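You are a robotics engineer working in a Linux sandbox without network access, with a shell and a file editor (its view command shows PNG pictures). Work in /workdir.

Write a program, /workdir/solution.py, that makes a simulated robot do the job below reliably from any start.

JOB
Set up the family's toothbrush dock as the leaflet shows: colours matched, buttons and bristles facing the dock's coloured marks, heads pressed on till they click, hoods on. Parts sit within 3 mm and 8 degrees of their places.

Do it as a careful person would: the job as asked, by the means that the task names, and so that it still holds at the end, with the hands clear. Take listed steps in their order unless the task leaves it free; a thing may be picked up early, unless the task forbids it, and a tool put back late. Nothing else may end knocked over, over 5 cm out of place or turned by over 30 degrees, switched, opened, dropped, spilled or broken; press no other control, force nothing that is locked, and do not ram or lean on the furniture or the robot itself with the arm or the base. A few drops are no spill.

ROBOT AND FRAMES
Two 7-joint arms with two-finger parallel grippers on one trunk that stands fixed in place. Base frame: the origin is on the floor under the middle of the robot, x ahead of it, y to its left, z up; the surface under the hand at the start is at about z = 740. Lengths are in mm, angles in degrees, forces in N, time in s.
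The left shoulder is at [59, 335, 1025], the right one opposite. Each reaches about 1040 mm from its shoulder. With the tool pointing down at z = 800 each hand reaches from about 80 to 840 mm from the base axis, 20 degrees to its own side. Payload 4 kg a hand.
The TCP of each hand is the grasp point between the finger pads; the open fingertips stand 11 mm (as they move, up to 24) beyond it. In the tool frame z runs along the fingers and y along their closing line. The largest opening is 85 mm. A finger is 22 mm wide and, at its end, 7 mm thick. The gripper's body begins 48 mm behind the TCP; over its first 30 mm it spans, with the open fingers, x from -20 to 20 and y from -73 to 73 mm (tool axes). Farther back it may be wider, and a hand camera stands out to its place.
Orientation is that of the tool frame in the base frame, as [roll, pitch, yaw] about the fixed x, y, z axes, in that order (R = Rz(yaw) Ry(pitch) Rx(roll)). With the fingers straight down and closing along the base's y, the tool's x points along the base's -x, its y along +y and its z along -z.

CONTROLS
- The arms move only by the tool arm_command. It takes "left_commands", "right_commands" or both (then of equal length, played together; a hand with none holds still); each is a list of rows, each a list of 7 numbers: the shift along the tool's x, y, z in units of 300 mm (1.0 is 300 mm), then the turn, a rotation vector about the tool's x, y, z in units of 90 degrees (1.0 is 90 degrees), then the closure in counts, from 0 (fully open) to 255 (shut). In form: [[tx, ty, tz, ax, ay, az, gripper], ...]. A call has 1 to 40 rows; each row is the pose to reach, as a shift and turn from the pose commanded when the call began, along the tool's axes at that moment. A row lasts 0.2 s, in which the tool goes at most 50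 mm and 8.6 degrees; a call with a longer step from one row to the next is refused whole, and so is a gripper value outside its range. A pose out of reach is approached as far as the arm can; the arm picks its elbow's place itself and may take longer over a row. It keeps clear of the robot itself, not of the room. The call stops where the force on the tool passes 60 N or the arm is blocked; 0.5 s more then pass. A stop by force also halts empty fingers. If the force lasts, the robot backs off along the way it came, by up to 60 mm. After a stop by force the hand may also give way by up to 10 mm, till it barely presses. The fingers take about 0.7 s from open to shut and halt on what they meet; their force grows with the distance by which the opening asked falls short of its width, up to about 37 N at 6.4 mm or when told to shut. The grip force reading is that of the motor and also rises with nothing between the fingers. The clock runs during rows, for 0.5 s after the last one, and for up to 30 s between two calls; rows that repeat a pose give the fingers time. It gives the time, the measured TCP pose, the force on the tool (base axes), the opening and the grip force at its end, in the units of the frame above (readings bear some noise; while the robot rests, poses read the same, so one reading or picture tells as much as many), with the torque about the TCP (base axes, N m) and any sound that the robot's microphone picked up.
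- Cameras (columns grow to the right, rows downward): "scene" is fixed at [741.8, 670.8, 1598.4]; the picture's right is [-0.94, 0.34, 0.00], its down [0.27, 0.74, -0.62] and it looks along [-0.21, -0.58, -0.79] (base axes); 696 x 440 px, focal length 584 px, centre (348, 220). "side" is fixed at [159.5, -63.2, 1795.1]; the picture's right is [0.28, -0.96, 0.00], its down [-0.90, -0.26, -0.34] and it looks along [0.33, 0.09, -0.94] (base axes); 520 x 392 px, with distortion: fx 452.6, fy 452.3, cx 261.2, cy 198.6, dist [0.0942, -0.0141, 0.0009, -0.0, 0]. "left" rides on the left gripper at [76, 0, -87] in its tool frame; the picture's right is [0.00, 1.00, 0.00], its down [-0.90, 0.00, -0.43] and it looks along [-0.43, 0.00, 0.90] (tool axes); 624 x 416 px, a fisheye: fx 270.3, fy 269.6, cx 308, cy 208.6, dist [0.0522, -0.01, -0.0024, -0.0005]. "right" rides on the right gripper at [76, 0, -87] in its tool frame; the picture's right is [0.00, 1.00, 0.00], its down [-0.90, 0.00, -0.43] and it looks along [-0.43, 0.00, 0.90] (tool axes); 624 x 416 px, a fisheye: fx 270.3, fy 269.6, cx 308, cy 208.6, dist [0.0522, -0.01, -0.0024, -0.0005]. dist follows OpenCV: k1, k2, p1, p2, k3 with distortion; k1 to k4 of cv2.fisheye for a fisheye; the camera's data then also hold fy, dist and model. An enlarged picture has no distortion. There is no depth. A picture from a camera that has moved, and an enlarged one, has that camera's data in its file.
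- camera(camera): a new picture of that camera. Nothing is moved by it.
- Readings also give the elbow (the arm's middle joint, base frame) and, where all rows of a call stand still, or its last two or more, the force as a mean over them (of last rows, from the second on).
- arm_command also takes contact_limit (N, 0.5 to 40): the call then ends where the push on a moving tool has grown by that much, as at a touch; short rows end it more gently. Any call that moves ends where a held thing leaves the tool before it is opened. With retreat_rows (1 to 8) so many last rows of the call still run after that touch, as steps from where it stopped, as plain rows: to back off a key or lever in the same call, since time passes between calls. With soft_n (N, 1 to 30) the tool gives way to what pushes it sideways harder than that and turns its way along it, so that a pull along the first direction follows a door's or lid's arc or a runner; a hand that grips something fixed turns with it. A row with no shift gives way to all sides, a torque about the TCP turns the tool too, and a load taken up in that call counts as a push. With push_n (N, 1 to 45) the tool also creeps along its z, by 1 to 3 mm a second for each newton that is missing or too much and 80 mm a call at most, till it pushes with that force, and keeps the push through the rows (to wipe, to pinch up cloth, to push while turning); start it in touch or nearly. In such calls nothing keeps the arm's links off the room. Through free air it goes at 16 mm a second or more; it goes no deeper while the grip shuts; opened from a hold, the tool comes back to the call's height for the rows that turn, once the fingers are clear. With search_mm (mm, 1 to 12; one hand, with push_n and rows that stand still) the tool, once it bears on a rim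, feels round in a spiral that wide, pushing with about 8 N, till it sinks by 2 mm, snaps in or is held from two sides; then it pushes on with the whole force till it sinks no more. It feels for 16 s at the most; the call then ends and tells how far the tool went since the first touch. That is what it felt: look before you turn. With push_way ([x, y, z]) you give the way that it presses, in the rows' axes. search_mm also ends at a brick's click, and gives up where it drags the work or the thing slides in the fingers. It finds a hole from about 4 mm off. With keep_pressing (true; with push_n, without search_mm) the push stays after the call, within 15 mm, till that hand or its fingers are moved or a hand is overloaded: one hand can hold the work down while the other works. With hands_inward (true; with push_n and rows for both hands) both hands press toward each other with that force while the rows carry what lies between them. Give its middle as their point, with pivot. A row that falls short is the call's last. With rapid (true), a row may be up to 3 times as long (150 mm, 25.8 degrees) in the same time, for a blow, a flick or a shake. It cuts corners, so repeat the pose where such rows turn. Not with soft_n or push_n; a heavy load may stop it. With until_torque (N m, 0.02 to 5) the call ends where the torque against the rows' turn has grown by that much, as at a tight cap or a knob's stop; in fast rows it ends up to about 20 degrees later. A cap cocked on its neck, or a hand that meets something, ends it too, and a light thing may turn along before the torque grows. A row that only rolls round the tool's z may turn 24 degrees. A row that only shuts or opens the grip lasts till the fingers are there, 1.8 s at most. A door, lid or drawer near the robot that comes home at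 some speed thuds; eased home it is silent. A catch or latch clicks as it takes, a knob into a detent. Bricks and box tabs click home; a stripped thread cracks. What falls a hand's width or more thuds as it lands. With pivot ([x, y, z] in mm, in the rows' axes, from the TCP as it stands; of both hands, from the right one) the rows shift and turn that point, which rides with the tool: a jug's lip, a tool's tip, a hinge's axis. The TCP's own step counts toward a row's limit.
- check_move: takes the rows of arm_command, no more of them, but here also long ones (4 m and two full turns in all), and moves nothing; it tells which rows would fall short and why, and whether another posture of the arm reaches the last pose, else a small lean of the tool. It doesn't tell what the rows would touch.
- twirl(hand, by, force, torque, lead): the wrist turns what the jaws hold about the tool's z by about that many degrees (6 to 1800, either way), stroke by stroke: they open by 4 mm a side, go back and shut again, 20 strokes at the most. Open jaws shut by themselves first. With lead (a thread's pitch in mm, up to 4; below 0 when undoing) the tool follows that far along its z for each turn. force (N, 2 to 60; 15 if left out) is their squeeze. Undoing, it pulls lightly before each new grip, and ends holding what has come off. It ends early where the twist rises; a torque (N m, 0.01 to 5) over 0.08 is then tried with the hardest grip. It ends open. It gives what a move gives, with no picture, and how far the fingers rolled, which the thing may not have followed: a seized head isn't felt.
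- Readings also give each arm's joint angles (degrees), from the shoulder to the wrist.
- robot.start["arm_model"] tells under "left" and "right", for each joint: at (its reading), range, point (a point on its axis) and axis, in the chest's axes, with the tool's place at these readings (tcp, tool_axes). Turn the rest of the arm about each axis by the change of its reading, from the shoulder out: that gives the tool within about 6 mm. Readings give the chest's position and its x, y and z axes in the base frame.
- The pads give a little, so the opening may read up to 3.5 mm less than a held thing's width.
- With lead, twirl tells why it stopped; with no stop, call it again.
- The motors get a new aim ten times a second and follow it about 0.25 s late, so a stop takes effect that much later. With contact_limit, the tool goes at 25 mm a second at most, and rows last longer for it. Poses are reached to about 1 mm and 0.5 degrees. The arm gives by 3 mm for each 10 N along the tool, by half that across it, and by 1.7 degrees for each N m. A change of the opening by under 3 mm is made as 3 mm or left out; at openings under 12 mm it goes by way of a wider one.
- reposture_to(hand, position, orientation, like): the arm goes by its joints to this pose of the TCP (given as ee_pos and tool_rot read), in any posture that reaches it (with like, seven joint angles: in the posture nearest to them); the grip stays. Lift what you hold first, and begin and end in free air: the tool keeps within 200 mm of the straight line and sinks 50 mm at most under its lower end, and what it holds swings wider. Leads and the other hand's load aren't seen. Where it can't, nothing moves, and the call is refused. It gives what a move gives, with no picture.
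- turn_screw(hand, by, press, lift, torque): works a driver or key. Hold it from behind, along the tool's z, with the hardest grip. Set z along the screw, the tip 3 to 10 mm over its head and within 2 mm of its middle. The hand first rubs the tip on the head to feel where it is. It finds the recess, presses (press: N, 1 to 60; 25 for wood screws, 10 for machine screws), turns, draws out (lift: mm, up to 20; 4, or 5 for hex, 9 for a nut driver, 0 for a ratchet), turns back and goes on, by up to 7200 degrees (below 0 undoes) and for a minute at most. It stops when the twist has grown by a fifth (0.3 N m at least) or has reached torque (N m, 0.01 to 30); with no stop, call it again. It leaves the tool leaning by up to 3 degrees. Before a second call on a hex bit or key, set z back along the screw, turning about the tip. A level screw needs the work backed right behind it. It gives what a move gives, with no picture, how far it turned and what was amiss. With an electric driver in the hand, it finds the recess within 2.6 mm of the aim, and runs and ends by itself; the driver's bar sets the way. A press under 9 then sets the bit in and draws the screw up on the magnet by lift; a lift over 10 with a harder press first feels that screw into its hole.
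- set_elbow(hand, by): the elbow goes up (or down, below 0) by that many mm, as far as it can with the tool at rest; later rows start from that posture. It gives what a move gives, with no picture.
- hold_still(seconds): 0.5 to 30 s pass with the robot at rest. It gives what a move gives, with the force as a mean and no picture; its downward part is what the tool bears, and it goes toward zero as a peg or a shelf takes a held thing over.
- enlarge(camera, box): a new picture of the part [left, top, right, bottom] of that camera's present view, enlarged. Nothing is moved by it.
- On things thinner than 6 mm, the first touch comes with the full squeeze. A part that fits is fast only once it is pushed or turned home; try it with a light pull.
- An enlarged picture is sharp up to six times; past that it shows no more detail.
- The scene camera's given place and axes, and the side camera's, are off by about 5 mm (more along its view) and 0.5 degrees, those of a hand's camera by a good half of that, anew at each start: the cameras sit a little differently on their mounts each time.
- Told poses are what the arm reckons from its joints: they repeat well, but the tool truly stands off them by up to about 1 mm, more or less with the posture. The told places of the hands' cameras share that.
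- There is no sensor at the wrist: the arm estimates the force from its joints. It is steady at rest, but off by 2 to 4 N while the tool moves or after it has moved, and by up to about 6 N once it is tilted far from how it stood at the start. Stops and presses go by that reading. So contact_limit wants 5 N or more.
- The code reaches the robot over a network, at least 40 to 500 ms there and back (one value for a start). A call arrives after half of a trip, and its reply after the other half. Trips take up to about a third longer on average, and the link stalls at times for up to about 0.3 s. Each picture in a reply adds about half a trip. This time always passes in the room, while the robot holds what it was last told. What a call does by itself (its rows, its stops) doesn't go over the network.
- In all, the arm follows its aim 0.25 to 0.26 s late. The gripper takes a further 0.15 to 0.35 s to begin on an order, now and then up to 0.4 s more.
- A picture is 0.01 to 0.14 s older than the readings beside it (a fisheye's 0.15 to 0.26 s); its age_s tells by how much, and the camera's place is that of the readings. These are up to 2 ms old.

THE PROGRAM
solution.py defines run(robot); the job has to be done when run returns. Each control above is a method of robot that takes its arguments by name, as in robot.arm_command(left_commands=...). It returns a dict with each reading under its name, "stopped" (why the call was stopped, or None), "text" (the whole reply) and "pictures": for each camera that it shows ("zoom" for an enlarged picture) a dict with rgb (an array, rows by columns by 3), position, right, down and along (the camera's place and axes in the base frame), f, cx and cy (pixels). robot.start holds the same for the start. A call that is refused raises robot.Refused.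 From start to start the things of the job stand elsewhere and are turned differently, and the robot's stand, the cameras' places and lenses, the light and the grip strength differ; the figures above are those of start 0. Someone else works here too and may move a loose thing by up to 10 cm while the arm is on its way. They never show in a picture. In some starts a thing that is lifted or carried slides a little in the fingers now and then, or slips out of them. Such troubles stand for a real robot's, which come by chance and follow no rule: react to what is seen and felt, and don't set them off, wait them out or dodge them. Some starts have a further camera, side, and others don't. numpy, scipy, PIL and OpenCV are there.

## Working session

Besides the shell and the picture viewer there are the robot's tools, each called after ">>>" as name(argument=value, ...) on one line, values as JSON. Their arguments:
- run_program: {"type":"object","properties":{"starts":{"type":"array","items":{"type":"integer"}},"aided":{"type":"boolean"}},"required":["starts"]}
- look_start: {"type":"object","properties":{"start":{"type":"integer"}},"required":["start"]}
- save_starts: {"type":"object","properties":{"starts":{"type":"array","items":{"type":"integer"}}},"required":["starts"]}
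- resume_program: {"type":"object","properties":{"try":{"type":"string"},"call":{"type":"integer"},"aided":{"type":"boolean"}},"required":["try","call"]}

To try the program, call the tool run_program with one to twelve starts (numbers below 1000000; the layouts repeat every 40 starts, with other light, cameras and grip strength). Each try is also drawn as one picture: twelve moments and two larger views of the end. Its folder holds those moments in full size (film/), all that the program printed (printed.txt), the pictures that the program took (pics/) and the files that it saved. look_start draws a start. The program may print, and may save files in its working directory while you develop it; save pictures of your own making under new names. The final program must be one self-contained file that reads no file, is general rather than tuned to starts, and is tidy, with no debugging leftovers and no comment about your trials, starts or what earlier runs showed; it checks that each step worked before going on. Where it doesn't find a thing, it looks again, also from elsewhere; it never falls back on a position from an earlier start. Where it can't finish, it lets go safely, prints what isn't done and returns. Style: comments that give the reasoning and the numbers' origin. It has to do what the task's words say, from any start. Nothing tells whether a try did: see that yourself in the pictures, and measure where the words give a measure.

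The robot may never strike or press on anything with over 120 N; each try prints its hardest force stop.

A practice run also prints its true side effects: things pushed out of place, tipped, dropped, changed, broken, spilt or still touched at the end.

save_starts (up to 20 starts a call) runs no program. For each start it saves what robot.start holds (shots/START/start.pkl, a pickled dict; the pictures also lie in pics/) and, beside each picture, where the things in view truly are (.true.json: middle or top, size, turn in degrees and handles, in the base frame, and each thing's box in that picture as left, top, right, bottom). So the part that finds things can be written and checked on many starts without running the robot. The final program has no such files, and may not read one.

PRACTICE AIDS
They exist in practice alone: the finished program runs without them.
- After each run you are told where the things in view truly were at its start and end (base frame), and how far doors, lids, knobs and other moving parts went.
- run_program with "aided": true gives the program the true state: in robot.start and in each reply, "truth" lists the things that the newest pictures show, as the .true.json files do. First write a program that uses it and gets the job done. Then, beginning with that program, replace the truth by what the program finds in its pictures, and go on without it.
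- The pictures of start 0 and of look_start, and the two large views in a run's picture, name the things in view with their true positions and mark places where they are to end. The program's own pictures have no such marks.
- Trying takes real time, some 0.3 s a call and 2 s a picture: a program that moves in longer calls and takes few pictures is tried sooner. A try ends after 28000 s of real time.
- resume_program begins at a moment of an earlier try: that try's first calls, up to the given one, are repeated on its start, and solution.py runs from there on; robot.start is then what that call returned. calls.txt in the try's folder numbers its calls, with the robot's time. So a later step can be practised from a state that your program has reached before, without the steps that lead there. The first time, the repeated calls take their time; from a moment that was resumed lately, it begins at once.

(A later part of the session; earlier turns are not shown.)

View /workdir/dev/m2682.png

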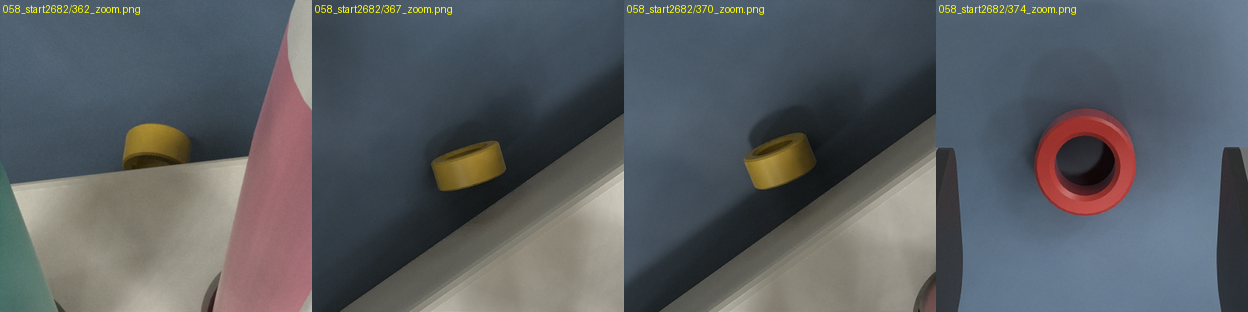

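```bash
cd /workdir && md5sum solution.py bak/solution_058.py && wc -l dev/src/*.py && cat dev/src/50_plan.py
```

```text
a6caf69d285f6e3ca9419c7b35522393  solution.py
a6caf69d285f6e3ca9419c7b35522393  bak/solution_058.py
   106 dev/src/00_head.py
   133 dev/src/10_shapes.py
   360 dev/src/20_vision.py
   147 dev/src/30_survey.py
   224 dev/src/40_arm.py
   401 dev/src/50_plan.py
   951 dev/src/60_job.py
  2322 total
# ---------------------------------------------------------------------------------------------
# The things, the room they make up, and planning in it
# ---------------------------------------------------------------------------------------------

# grip_z:   height of the grip on the part; the pads reach at most `grip_depth` lower. That keeps
#           them off a handle's button and, with a ring, off the table.
# faces:    (azimuth of the hand, y of the grip's middle, width) for a part that isn't round.
# width:    of a round part. squeeze: how far the asked opening falls short of the width.
# period:   the turn about its axis after which it fits the same; 0 if any turn does.
# twist:    how far it may be seen turned from its seat. Later steps turn a handle by up to 4 degrees.
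# seat:     its foot when in place, from the socket's middle at table height.
# entry:    how far above its seat it first meets what takes it.
# binds:    from this height above its seat on it is well in, and may grip what takes it.
# rests:    the ways other than upright in which it can lie, as the direction that is then down.
# patch:    length and width of the patch of paint that it shows when it lies.
Kind = collections.namedtuple(
    "Kind", "name height grip_z grip_depth faces width squeeze period twist seat entry binds rests patch")
BEAKERS = Kind("beaker", 80, 75, 13, None, 55.5, 4, 0, 0, (0, 0, 22), 12, 6, ((1, 0, -0.054),), (65, 50))
HANDLES = Kind("handle", 169, 117, 11, None, 26.5, 9, 360, 3, (0, 0, 9), 25, 18, ((1, 0, 0),), (124, 26))
RINGS = Kind("collar ring", 8, 6, 4.3, None, 17.2, 5, 0, 0, (0, 0, 148.8), 29, 5.5, ((1, 0, 0),), (15, 12))
HEADS = Kind("head", 74, 63, 9, ((90, 0.3, 12), (270, 0.3, 12), (0, -4.7, 15.2), (180, -4.7, 15.2)),
             None, 9, 360, 4, (0, 0, 158), 20, 15,
             ((0, 1, 0.07), (0, -1, -0.1), (1, -0.15, 0.015), (-1, -0.15, 0.015)), (74, 14))
HOODS = Kind("hood", 28, 17, 10, ((90, 0, 17.5), (270, 0, 17.5), (0, 0, 20.5), (180, 0, 20.5)),
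             None, 4.5, 180, 5, (0, -4.8, 207), 25, 18, ((1, 0, 0), (0, 1, 0), (0, 0, 1)), (24, 19))
STEPS = (BEAKERS, HANDLES, RINGS, HEADS, HOODS)
TILTS = (-38, -30, -15, 0, 10, 20, 30, 38, 46, 54, 62)  # beyond these the hand's body meets the table
AZIMUTHS = np.arange(0, 360, 15.0)
MARGIN = 22  # the room that a hand keeps on its way: half a row's length, as a cut corner may take that


def shape_of(kind, colour):
    if kind in (HANDLES, RINGS):
        return (handle_shape if kind is HANDLES else ring_shape)(colour)
    return {BEAKERS: BEAKER, HEADS: HEAD, HOODS: HOOD}[kind]


def on_brush(kind):
    """Where a part of this kind sits, in the frame of its brush's handle."""
    return pose(np.subtract(kind.seat, HANDLES.seat))


def surface(shape, spacing):
    """Points all over a shape, about `spacing` apart."""
    points = np.vstack([piece.surface(spacing) for piece in solids(shape)])
    return points[np.unique((points / (0.6 * spacing)).round(), axis=0, return_index=True)[1]]


@functools.lru_cache(None)
def hand_points(opening):
    fingers = finger_shape(opening)
    corners = [piece.corners for piece in fingers]
    return np.vstack([*corners, surface(fingers[:4], 4), surface(fingers[4:], 7), surface(HAND_BODY, 11)])


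class Body:
    """Something that stands in the room. When it is lost, its pose is where it was last seen."""

    def __init__(self, name, shape, T):
        self.name, self.shape, self.pose, self.lost, self.reliefs = name, shape, T, False, {}
        self.paint = shape[0].paint
        self.searches = 0  # fruitless ones, since it was lost
        self.corners = np.vstack([piece.corners for piece in shape])

    def __str__(self):
        return self.name

    @property
    def missing(self):
        """Whether it is a part that two searches haven't turned up, and so isn't near where it was."""
        return self.lost and self.searches > 1 and isinstance(self, Part)

    def points(self):
        return surface(self.shape, 6)

    def relief(self, margin):
        """The cells that it covers when grown by `margin`, and the height of its top there."""
        key = margin, self.pose.tobytes()
        if key not in self.reliefs:
            corners = apply(self.pose, self.corners)[:, :2]
            cells = np.nonzero(((GRID > corners.min(0) - 2 * margin) & (GRID < corners.max(0) + 2 * margin)).all(-1))
            sky = self.pose[:3, 3] + 1e5 * UP
            floor = np.column_stack([GRID[cells], np.full(len(cells[0]), TABLE_Z)])
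            back = inverse(self.pose)
            share = np.min([piece.entry(apply(back, sky), apply(back, floor), margin)
                            for piece in solids(self.shape)], axis=0)
            self.reliefs[key] = cells, sky[2] + share * (TABLE_Z - sky[2])
        return self.reliefs[key]

    def whereabouts(self, margin):
        """Like `relief`, for a thing that may have been moved by 100 mm."""
        half_x, half_y, height = self.corners.max(axis=0)
        foot = TABLE_Z if self.lost else self.pose[2, 3]
        place = upright(self.pose[:3, 3], yaw_of(self.pose))
        return footprint(place, half_x + 100 + margin, half_y + 100 + margin), foot + height + margin

    def bears(self, other):
        """Whether that thing stands over this one's footprint."""
        return (np.abs(apply(inverse(self.pose), other.pose[:3, 3])[:2]) < self.corners[:, :2].max(0)).all()


class Part(Body):
    def __init__(self, kind, colour, T):
        super().__init__(f"{colour} {kind.name}" if colour else kind.name, shape_of(kind, colour), T)
        self.kind, self.colour = kind, colour
        self.socket = None  # its x on the dock once it is in place
        self.checked = False  # it has been seen to sit there
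        self.doubts = 0  # looks in a row that didn't confirm that
        self.needs_press = False
        self.yaw_known = kind is not HANDLES
        self.gripped_at = None
        self.laid_at = []  # where it has been set down on its way

    def untried(self, plan):
        """Whether the plan sets it down in a new way. An old one has shown that it leads no further."""
        return all(distance > 30 or angle > 25 for distance, angle in (gap(plan.goal, T) for T in self.laid_at))

    def lose(self, last_seen):
        self.lost, self.searches, self.socket, self.pose = True, 0, None, last_seen
        self.yaw_known = self.kind is not HANDLES

    @property
    def middle(self):
        return apply(self.pose, self.kind.height / 2 * UP)

    @property
    def standing(self):
        return lean_of(self.pose) < 30

    @property
    def lying(self):
        return 30 <= lean_of(self.pose) < 150

    @property
    def heading(self):
        return bearing_of(self.pose[:, 2 if self.lying else 0])

    def rested(self, axes, place):
        """Its pose when it is turned like that and rests with its middle over `place`."""
        middle = axes[:, 2] * self.kind.height / 2
        return pose(place - (*middle[:2], (self.corners @ axes[2]).min()), axes)

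    def faces(self):
        faces = self.kind.faces or [(azimuth, 0, self.kind.width) for azimuth in AZIMUTHS]
        if self.lying:  # the fingers close level and across its length
            _, middle, width = faces[0 if abs(self.pose[2, 0]) < 0.7 else 2]
            return [(0, middle, width), (180, middle, width)]
        return faces

    def grip_point(self, face):
        """Where it is gripped, in its own frame. Upside down, that is as far from its other end."""
        z = self.kind.grip_z if lean_of(self.pose) < 150 else self.kind.height - self.kind.grip_z
        return np.array([0, face[1], z])

    def grasp(self, face, tilt):
        """The tool pose that takes the part by this face."""
        point = apply(self.pose, self.grip_point(face))
        # The grip's point lies `depth` over the pads' lowest corner and as far within them as can be.
        depth = min(self.kind.grip_depth, point[2] - apply(self.pose, self.corners)[:, 2].min() - 1.7)
        sine, cosine = np.sin(np.radians(abs(tilt))), np.cos(np.radians(tilt))
        from_side = min(11, 0.5 * depth / max(sine, 1e-6))
        from_tip = (depth - from_side * sine) / cosine
        on_pad = np.sign(tilt) * (from_side - 11), 0, fingertip_z(face[2]) - from_tip
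        axes = tool_axes(self.heading + face[0], tilt)
        return pose(point - axes @ on_pad, axes)


def cells_of(points):
    cells = ((points[..., :2] - GRID[0, 0]) / CELL).round().astype(int)
    return tuple(np.clip(cells, 0, np.array(GRID.shape[:2]) - 1).T)


def clearances(ground, T, points):
    world = apply(T, points)
    return world[:, 2] - ground[cells_of(world)]


def lift(ground, T, points):
    """How far a thing at T has to rise for its points to clear the ground."""
    return -clearances(ground, T, points).min()


def upright_tilt(held):
    """The tilt of the tool at which a part that it holds like that stands upright."""
    return np.degrees(np.arctan2(held[0, 2], -held[2, 2]))


def usable(tilt):
    return TILTS[0] - 4 < tilt < TILTS[-1] + 4


class Plan(collections.namedtuple("Plan", "cost arm part face tilt opening held goal")):
    """A way to take a part: `held` is its pose in the tool frame, `goal` the pose that it is brought to."""

    @property
    def tool(self):
        return self.part.grasp(self.face, self.tilt)


def cheapest_first(plans):
    return sorted((plan for plan in plans if plan.cost < np.inf), key=lambda plan: plan.cost)


class Room:
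    """Heights over the table's cells. Nothing overhangs, so from a free pose the way up is free."""

    def __init__(self):
        self.bodies = []
        self.table = np.ones(GRID.shape[:2], bool)
        self.walls = ~self.table
        self.uncharted = 270.0  # till the table has been surveyed, the leaflet's height counts all over

    def set_table(self, table):
        """Walls may stand close round the table, except on the robot's side."""
        self.table, self.uncharted = table, 0.0
        self.walls = ~ndimage.binary_dilation(table, iterations=int(45 / CELL))
        self.walls &= (GRID[..., 0] > 500) | (np.abs(GRID[..., 1]) > 600)

    def ground(self, margin, without=(), floor=0.8):
        chart = np.where(self.walls, 3000.0, TABLE_Z + floor + self.uncharted)
        lost = [body for body in self.bodies if body.lost]
        for body in self.bodies:
            if body not in without and not body.missing:
                adrift = body.lost or any(other.bears(body) for other in lost if not isinstance(other, Part))
                cells, top = body.whereabouts(margin) if adrift else body.relief(margin)
                chart[cells] = np.maximum(chart[cells], top)
        return chart

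    def route(self, arm, start, end, points, margin=MARGIN, without=(), low=False):
        """Up, across and down. The wrist swings about the shoulder, so it stays within reach, and
        the hand turns the way that its last joint allows. A `low` route climbs only near its end."""
        ground = self.ground(margin, without, floor=min(margin, 12))
        ends = []
        for T in start, end:
            wrist, (azimuth, tilt) = arm.wrist(T), attitude(T)
            ends.append([bearing_of(wrist), np.hypot(*wrist[:2]), wrap(azimuth - bearing_of(wrist)), tilt, T[2, 3]])
        if gap(start, arm.pose)[0] < 5:
            ends[0][2] = wrap(ends[0][2] + arm.sign * arm.joints[6]) - arm.sign * arm.joints[6]
        change = np.abs(np.subtract(*ends))
        count = int(max(gap(start, end)[0] / 20, change[0] / 2.5, change[2:4].max() / 5)) + 2

        def swing(bow):
            """The poses, drawn in towards the shoulder by `bow` midway, and the height that each needs."""
            poses = []
            for inward, (bearing, radius, roll, tilt, z) in zip(bow * np.sin(np.linspace(0, np.pi, count)),
                                                                np.linspace(*ends, count)):
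                axes, radius = tool_axes(bearing + roll, tilt), max(radius - inward, min(radius, 330))
                place = arm.shoulder + radius * spin([0, 0, bearing])[:, 0] + WRIST_TO_TCP * axes[:, 2]
                poses.append(pose((*place[:2], min(z, start[2, 3]) if low else z), axes))
            return poses, np.array([T[2, 3] + max(lift(ground, T, points), 0) for T in poses])

        path, need = swing(0)
        if need.max() > max(start[2, 3], end[2, 3]) + 80:  # a way in front of the leaflet is better than one over it
            path, need = min((path, need), swing(3 * count), swing(6 * count), key=lambda way: way[1].mean())
        leaving = np.logical_and.accumulate(need > 1300)[:-1].sum()  # a start too near a wall has to be left
        need[:leaving] = start[2, 3]
        need[-1] = max(need[-1], end[2, 3])
        if need.max() > 1300:
            arm.shunned.append(end)
            raise Setback("no way round the walls")
        apart = np.abs(np.subtract.outer(np.arange(count), np.arange(count)))
        heights = (need - 20 * np.maximum(apart - 1, 0)).max(axis=1)  # an even ramp over each obstacle
        path = [shifted(T, (z - T[2, 3]) * UP) for T, z in zip(path, heights)]
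        # Rows may be twice as long as these samples. A repeated pose keeps a corner from being cut.
        return path[:1] + path[:-1:2] + path[-1:] * 2 + [end]

    def pose_costs(self, without):
        """A function that prices a tool pose by the arm's strain and the hand's clearance."""
        grounds = [(self.ground(margin, without), price) for margin, price in ((12, 1), (6, 4), (2.5, np.inf))]
        memo = {}

        def cost(arm, T, opening, rise):
            key = arm.side, round(opening), T.round(2).tobytes()
            if key not in memo:
                total = 0.5 * (arm.strain(T) + arm.strain(shifted(T, rise * UP)))
                for ground, price in grounds:
                    if total == np.inf or lift(ground, T, hand_points(round(opening))) <= 0:
                        break
                    total += price
                memo[key] = total
            return memo[key]

        return cost

    def picks(self, arms, part, cost=None):
        """Every way to take the part, as plans without a goal."""
        cost, found = cost or self.pose_costs([part]), []
        for arm, face, tilt in itertools.product(arms, part.faces(), TILTS):
            tool = part.grasp(face, tilt)
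            # A tilt of 20 lets the camera look nearly down on the part and still see its foot.
            liking = ((tilt - (10 if part.kind is RINGS else 20)) / 25) ** 2 + (face[1] < -1)
            total, opening = min((cost(arm, tool, face[2] + spare, 70) + price, face[2] + spare)
                                 for spare, price in ((16, 0), (9, 1.5)))
            found.append(Plan(total + liking, arm, part, face, tilt, opening, inverse(tool) @ part.pose, None))
        return cheapest_first(found)

    @staticmethod
    def plans(picks, goal, period, cost):
        """The ways to go on from these picks to `goal`, turned by any multiple of `period`."""
        goals = turned(goal, np.arange(0, 360, period or 15.0))
        return cheapest_first(
            pick._replace(goal=T, cost=pick.cost + cost(pick.arm, T @ inverse(pick.held), pick.face[2] + 9,
                                                        pick.part.kind.entry + 25))
            for pick in picks for T in goals)

    def elbow_room(self, without):
        """How far each cell is from the next thing and from the table's edge, up to 90 mm."""
        free = self.table & (self.ground(2.5, without) < TABLE_Z + 2)
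        return np.minimum(ndimage.distance_transform_edt(free) * CELL, 90)

    def free_spots(self, part, wishes=tuple(itertools.product((470, 600), (-200, 0, 200)))):
        """Places on the table with room all round, near the wished ones (those that both hands reach)."""
        room = self.elbow_room([part])
        return [T[:3, 3] for wish in wishes
                for T in peaks((room > 30) * (room + 200 - 0.2 * np.linalg.norm(GRID - wish, axis=-1)), 1, 0, 0)]

    def layings(self, picks, spots, leans=(0,)):
        """The ways to go on from these picks to a spot on the table, with the part at one of the leans."""
        found = []
        for part in {pick.part for pick in picks}:
            cost, ground = self.pose_costs([part]), self.ground(12, [part])
            for pick, lean in itertools.product((pick for pick in picks if pick.part is part), leans):
                tilt = wrap(upright_tilt(pick.held) + lean)
                for spot, azimuth in itertools.product(spots, AZIMUTHS) if usable(tilt) else ():
                    goal = part.rested(tool_axes(azimuth, tilt) @ pick.held[:3, :3], spot)
                    # A small part that was turned over may leave the pads lower than itself; it is
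                    # then let go that far above the table.
                    tool = goal @ inverse(pick.held)
                    drop = max(TABLE_Z + 1 - apply(tool, hand_points(round(pick.face[2]))[:32])[:, 2].min(), 0)
                    if drop < 13 and lift(ground, shifted(goal, UP), part.corners) <= 0:
                        price = pick.cost + drop / 5 + cost(pick.arm, shifted(tool, drop * UP), pick.face[2] + 9, 50)
                        found.append(pick._replace(cost=price, goal=shifted(goal, drop * UP)))
        return cheapest_first(found)

    def relays(self, arms, part, leans, onward):
        """Ways to set the part down at one of the leans so that a second grip can go on with it.
        `onward` gives the ways that go on from a list of picks."""
        stand_in, first = copy.copy(part), {}
        for plan in self.layings(self.picks(arms, part)[:40], self.free_spots(part), leans):
            stand_in.pose = plan.goal
            turn = round(stand_in.heading / 30) if part.kind.period or stand_in.lying else 0
            first.setdefault((*stand_in.middle[:2].round(), turn), plan)
        there, found = self.pose_costs([part]), []
        for plan in list(first.values())[:48]:
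            stand_in.pose = plan.goal
            ways_on = onward(self.picks(arms, stand_in, there))
            found += [plan._replace(cost=plan.cost + then.cost) for then in ways_on[:1]]
        return cheapest_first(found)

    def rightings(self, arms, part):
        """Yields the ways to stand a fallen part up, then the ways to lay it so that it can be."""
        yield self.layings(self.picks(arms, part), self.free_spots(part, [part.middle[:2]]) + self.free_spots(part))
        yield self.relays(arms, part, (-90, 90), lambda picks: [p for p in picks if usable(upright_tilt(p.held))])

    def pinches(self, arms, points, without):
        """Ways to get the pads round some of these points, as (price, arm, pose, opening), the best first."""
        cost, ground, found = self.pose_costs(without), self.ground(2.5, without, floor=1.5), []
        points = points[points[:, 2] > points[:, 2].max() - 70]  # the fingers are no longer than that
        middle = points.mean(axis=0)
        along = (points - middle) @ np.linalg.svd(points - middle, full_matrices=False)[2][0]
        for out in np.unique(np.linspace(along.min(), along.max(), 7)[1:-1] * (np.ptp(along) > 50)):
            spot = points[np.abs(along - out) < 15].mean(axis=0)
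            local = [(points - spot) @ spin([0, 0, azimuth]) for azimuth in AZIMUTHS]
            spans = np.array([np.percentile(p[np.abs(p[:, 0]) < 11, 1], (0, 100)) for p in local])
            widths = np.ptp(spans, axis=1)
            # Where the width is least, the pads lie flat on the part and it won't be squeezed out.
            askew = widths > np.minimum(np.roll(widths, 1), np.roll(widths, -1)) + 0.5
            # Against the dock or between two brushes, a small part has to be nipped as it comes.
            for i, tilt, aside, (depth, spare) in itertools.product(
                    np.nonzero(widths < np.where(askew, 30, 75))[0], TILTS, (-7, 0, 7), ((8, 9), (3, 5), (0, 5))):
                axes, opening = tool_axes(AZIMUTHS[i], tilt), widths[i] + spare
                T = pose(spot - axes @ (aside, -spans[i].mean(), fingertip_z(widths[i]) - depth), axes)
                T = shifted(T, max(lift(ground, T, hand_points(round(opening))) + 0.1, 0) * UP)
                x, _, z = apply(inverse(T), spot)
                short = z - fingertip_z(widths[i])
                if short < 2 and abs(x) < 9:
                    price = (abs(out) / 12 + abs(x) / 5 + beyond(short, -4, 3) + (tilt / 40) ** 2
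                             + 6 * askew[i] + 9 - spare)
                    found += [(price + cost(arm, T, opening, 50), arm, T, opening) for arm in arms]
        return sorted((way for way in found if way[0] < np.inf), key=lambda way: way[0])

    def vantages(self, arm, points, cameras, attitudes=None):
        """Free tool poses whose camera shows the points, as (price, pose), the best first.
        `cameras` are (price, place) pairs."""
        ground, hand = self.ground(MARGIN, floor=MARGIN), hand_points(85)
        found, now = [], attitude(arm.pose)[0]
        for azimuth, tilt in attitudes or itertools.product(AZIMUTHS, (0, 15, 30, 45)):
            axes = tool_axes(azimuth, tilt)
            for price, camera in cameras:
                T = pose(camera - axes @ CAMERA[:3, 3], axes)
                seen = apply(inverse(T @ CAMERA), points)
                across, down = (seen[:, :2] / np.maximum(seen[:, 2:], 1)).T
                # The open fingers reach up to 0.2 below the picture's middle, the palm to 0.55.
                lowest = np.where(np.abs(across) < 0.17, 0.42, 0.17)
                if np.abs(across).max() < 0.7 and down.min() > -0.7 and (down < lowest).all():
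                    found.append((price + arm.strain(T) + abs(wrap(azimuth - now)) / 120, T))
        found.sort(key=lambda entry: entry[0])
        return ((cost, T) for cost, T in found if cost < np.inf and lift(ground, T, hand) <= 0)
```

```bash
cd /workdir && cat dev/src/00_head.py && cat dev/off.py && cat dev/ed.py
```

```text
"""Sets up the toothbrush dock in the leaflet's order: beaker, handles, collar rings, heads, hoods.

The hand cameras survey the table and are calibrated on the dock. Each part is then measured by
fitting its outline to enlarged pictures: where it stands, again in the fingers, and once more in its
seat. What has slipped or been moved is searched for and taken again.

All lengths are mm and all angles degrees. Poses are 4 x 4 matrices in the base frame.
"""
import collections
import contextlib
import copy
import functools
import itertools

import cv2
import numpy as np
from scipy import ndimage, optimize
from scipy.spatial import ConvexHull
from scipy.spatial.transform import Rotation

# ---------------------------------------------------------------------------------------------
# Poses
# ---------------------------------------------------------------------------------------------

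UP = np.array([0.0, 0.0, 1.0])


def pose(position=(0, 0, 0), axes=np.eye(3)):
    T = np.eye(4)
    T[:3, :3], T[:3, 3] = axes, position
    return T


def spin(vector):
    return Rotation.from_rotvec(vector, degrees=True).as_matrix()


def spin_vector(axes):
    return Rotation.from_matrix(axes).as_rotvec(degrees=True)


def upright(position, yaw=0.0):
    return pose(position, spin([0, 0, yaw]))


def shifted(T, by):
    return pose(T[:3, 3] + by, T[:3, :3])


def turned(T, angles, pivot=None, axis=UP):
    """T turned by each of the angles about an axis through `pivot`, or through its origin."""
    pivot = T[:3, 3] if pivot is None else pivot
    return [pose(pivot, spin(angle * axis)) @ shifted(T, -pivot) for angle in angles]


def inverse(T):
    return pose(-T[:3, :3].T @ T[:3, 3], T[:3, :3].T)


def apply(T, points):
    return np.asarray(points, float) @ T[:3, :3].T + T[:3, 3]


def bearing_of(vector):
    return np.degrees(np.arctan2(vector[1], vector[0]))


def yaw_of(T):
    return bearing_of(T[:, 0])


def lean_of(T):
    return np.degrees(np.arccos(np.clip(T[2, 2], -1, 1)))


def wrap(angle, period=360.0):
    return (angle + period / 2) % period - period / 2


def unit(vector):
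    return vector / np.maximum(np.linalg.norm(vector, axis=-1, keepdims=True), 1e-9)


def gap(A, B):
    """Distance and angle between two poses."""
    return np.linalg.norm(A[:3, 3] - B[:3, 3]), np.linalg.norm(spin_vector(A[:3, :3].T @ B[:3, :3]))


def between(A, B, share):
    turn = spin(share * spin_vector(A[:3, :3].T @ B[:3, :3]))
    return pose(A[:3, 3] + share * (B[:3, 3] - A[:3, 3]), A[:3, :3] @ turn)


def grid_of(*lines):
    return [np.array(point, float) for point in itertools.product(*lines)]


def on_axis(T, *heights):
    return apply(T, np.outer(heights, UP))


def tool_axes(azimuth, tilt):
    """Fingers closing level, the camera's side facing `azimuth`; `tilt` swings the tips that way."""
    return spin([0, 0, azimuth]) @ spin([0, -tilt, 0]) @ np.diag([1.0, -1.0, -1.0])


"""offline job from a clean run's survey pictures"""
from st import *
def stock(run):
    run=glob.glob(f'/workdir/runs/{run}*')[0]
    st=pickle.load(open(glob.glob('/workdir/shots/*/start.pkl')[0],'rb'))
    s=Job(types.SimpleNamespace(start=st,Refused=KeyError)); s.run=run
    names=sorted((f.split('/')[-1][:-4] for f in glob.glob(run+'/pics/*_left.png')+glob.glob(run+'/pics/*_right.png')),key=lambda n:int(n.split('_')[0]))
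    s.names=[n for n in names if not n.startswith('000')]
    views=[wide(s,n) for n in s.names[:8]]
    for arm in s.arms:
        mine=[v for v in views if v.eye is arm.eye]
        middle = np.array(grid_of(range(380, 700, 10), range(-400, 400, 10), [TABLE_Z]))
        arm.eye.table_tint = np.median(np.vstack([tint_of(sample(view.smooth(1), at)[sample(view.open_pixels(), at) > 0.99]) for view, at in ((view, view.pixels(middle)) for view in mine)]), axis=0)
    survey=Survey(views)
    found = survey.slab("white", 34, 165, 40), survey.slab("wood", 16, 100, 23), survey.leaflet()
    s.dock, s.rack, s.leaflet = map(Body, ("dock", "rack", "leaflet"), (DOCK, RACK, LEAFLET), found)
    s.room.set_table(survey.table()); s.list_parts(survey); s.first=survey
    s.colours=dict(zip(SOCKETS_X,COLOURS))
    return s
def zoomv(s,name,arm):
    p=loadpic(f'{s.run}/pics/{name}.png')
    return View(p,arm.eye,[(finger_shape(85)+HAND_BODY[:1],told_pose(p)@inverse(CAMERA))])
def calib(s):
    zs=sorted((f.split('/')[-1][:-4] for f in glob.glob(s.run+'/pics/*_zoom.png')),key=lambda n:int(n.split('_')[0]))[:8]
    return zs
S='/workdir/dev/src/10_shapes.py';V='/workdir/dev/src/20_vision.py';U='/workdir/dev/src/30_survey.py';A='/workdir/dev/src/40_arm.py';P='/workdir/dev/src/50_plan.py';J='/workdir/dev/src/60_job.py';D='/workdir/dev/debug.py';H='/workdir/dev/src/00_head.py'
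def sub(f,a,b):
    s=open(f).read(); assert s.count(a)==1,(f,a,s.count(a)); open(f,'w').write(s.replace(a,b))
def span(f,a,b,new):
    """replace from the start of a up to (not including) b"""
    s=open(f).read(); assert s.count(a)==1,(f,a,s.count(a)); i=s.index(a); j=s.index(b,i+len(a)) if b else len(s); open(f,'w').write(s[:i]+new+s[j:])
```

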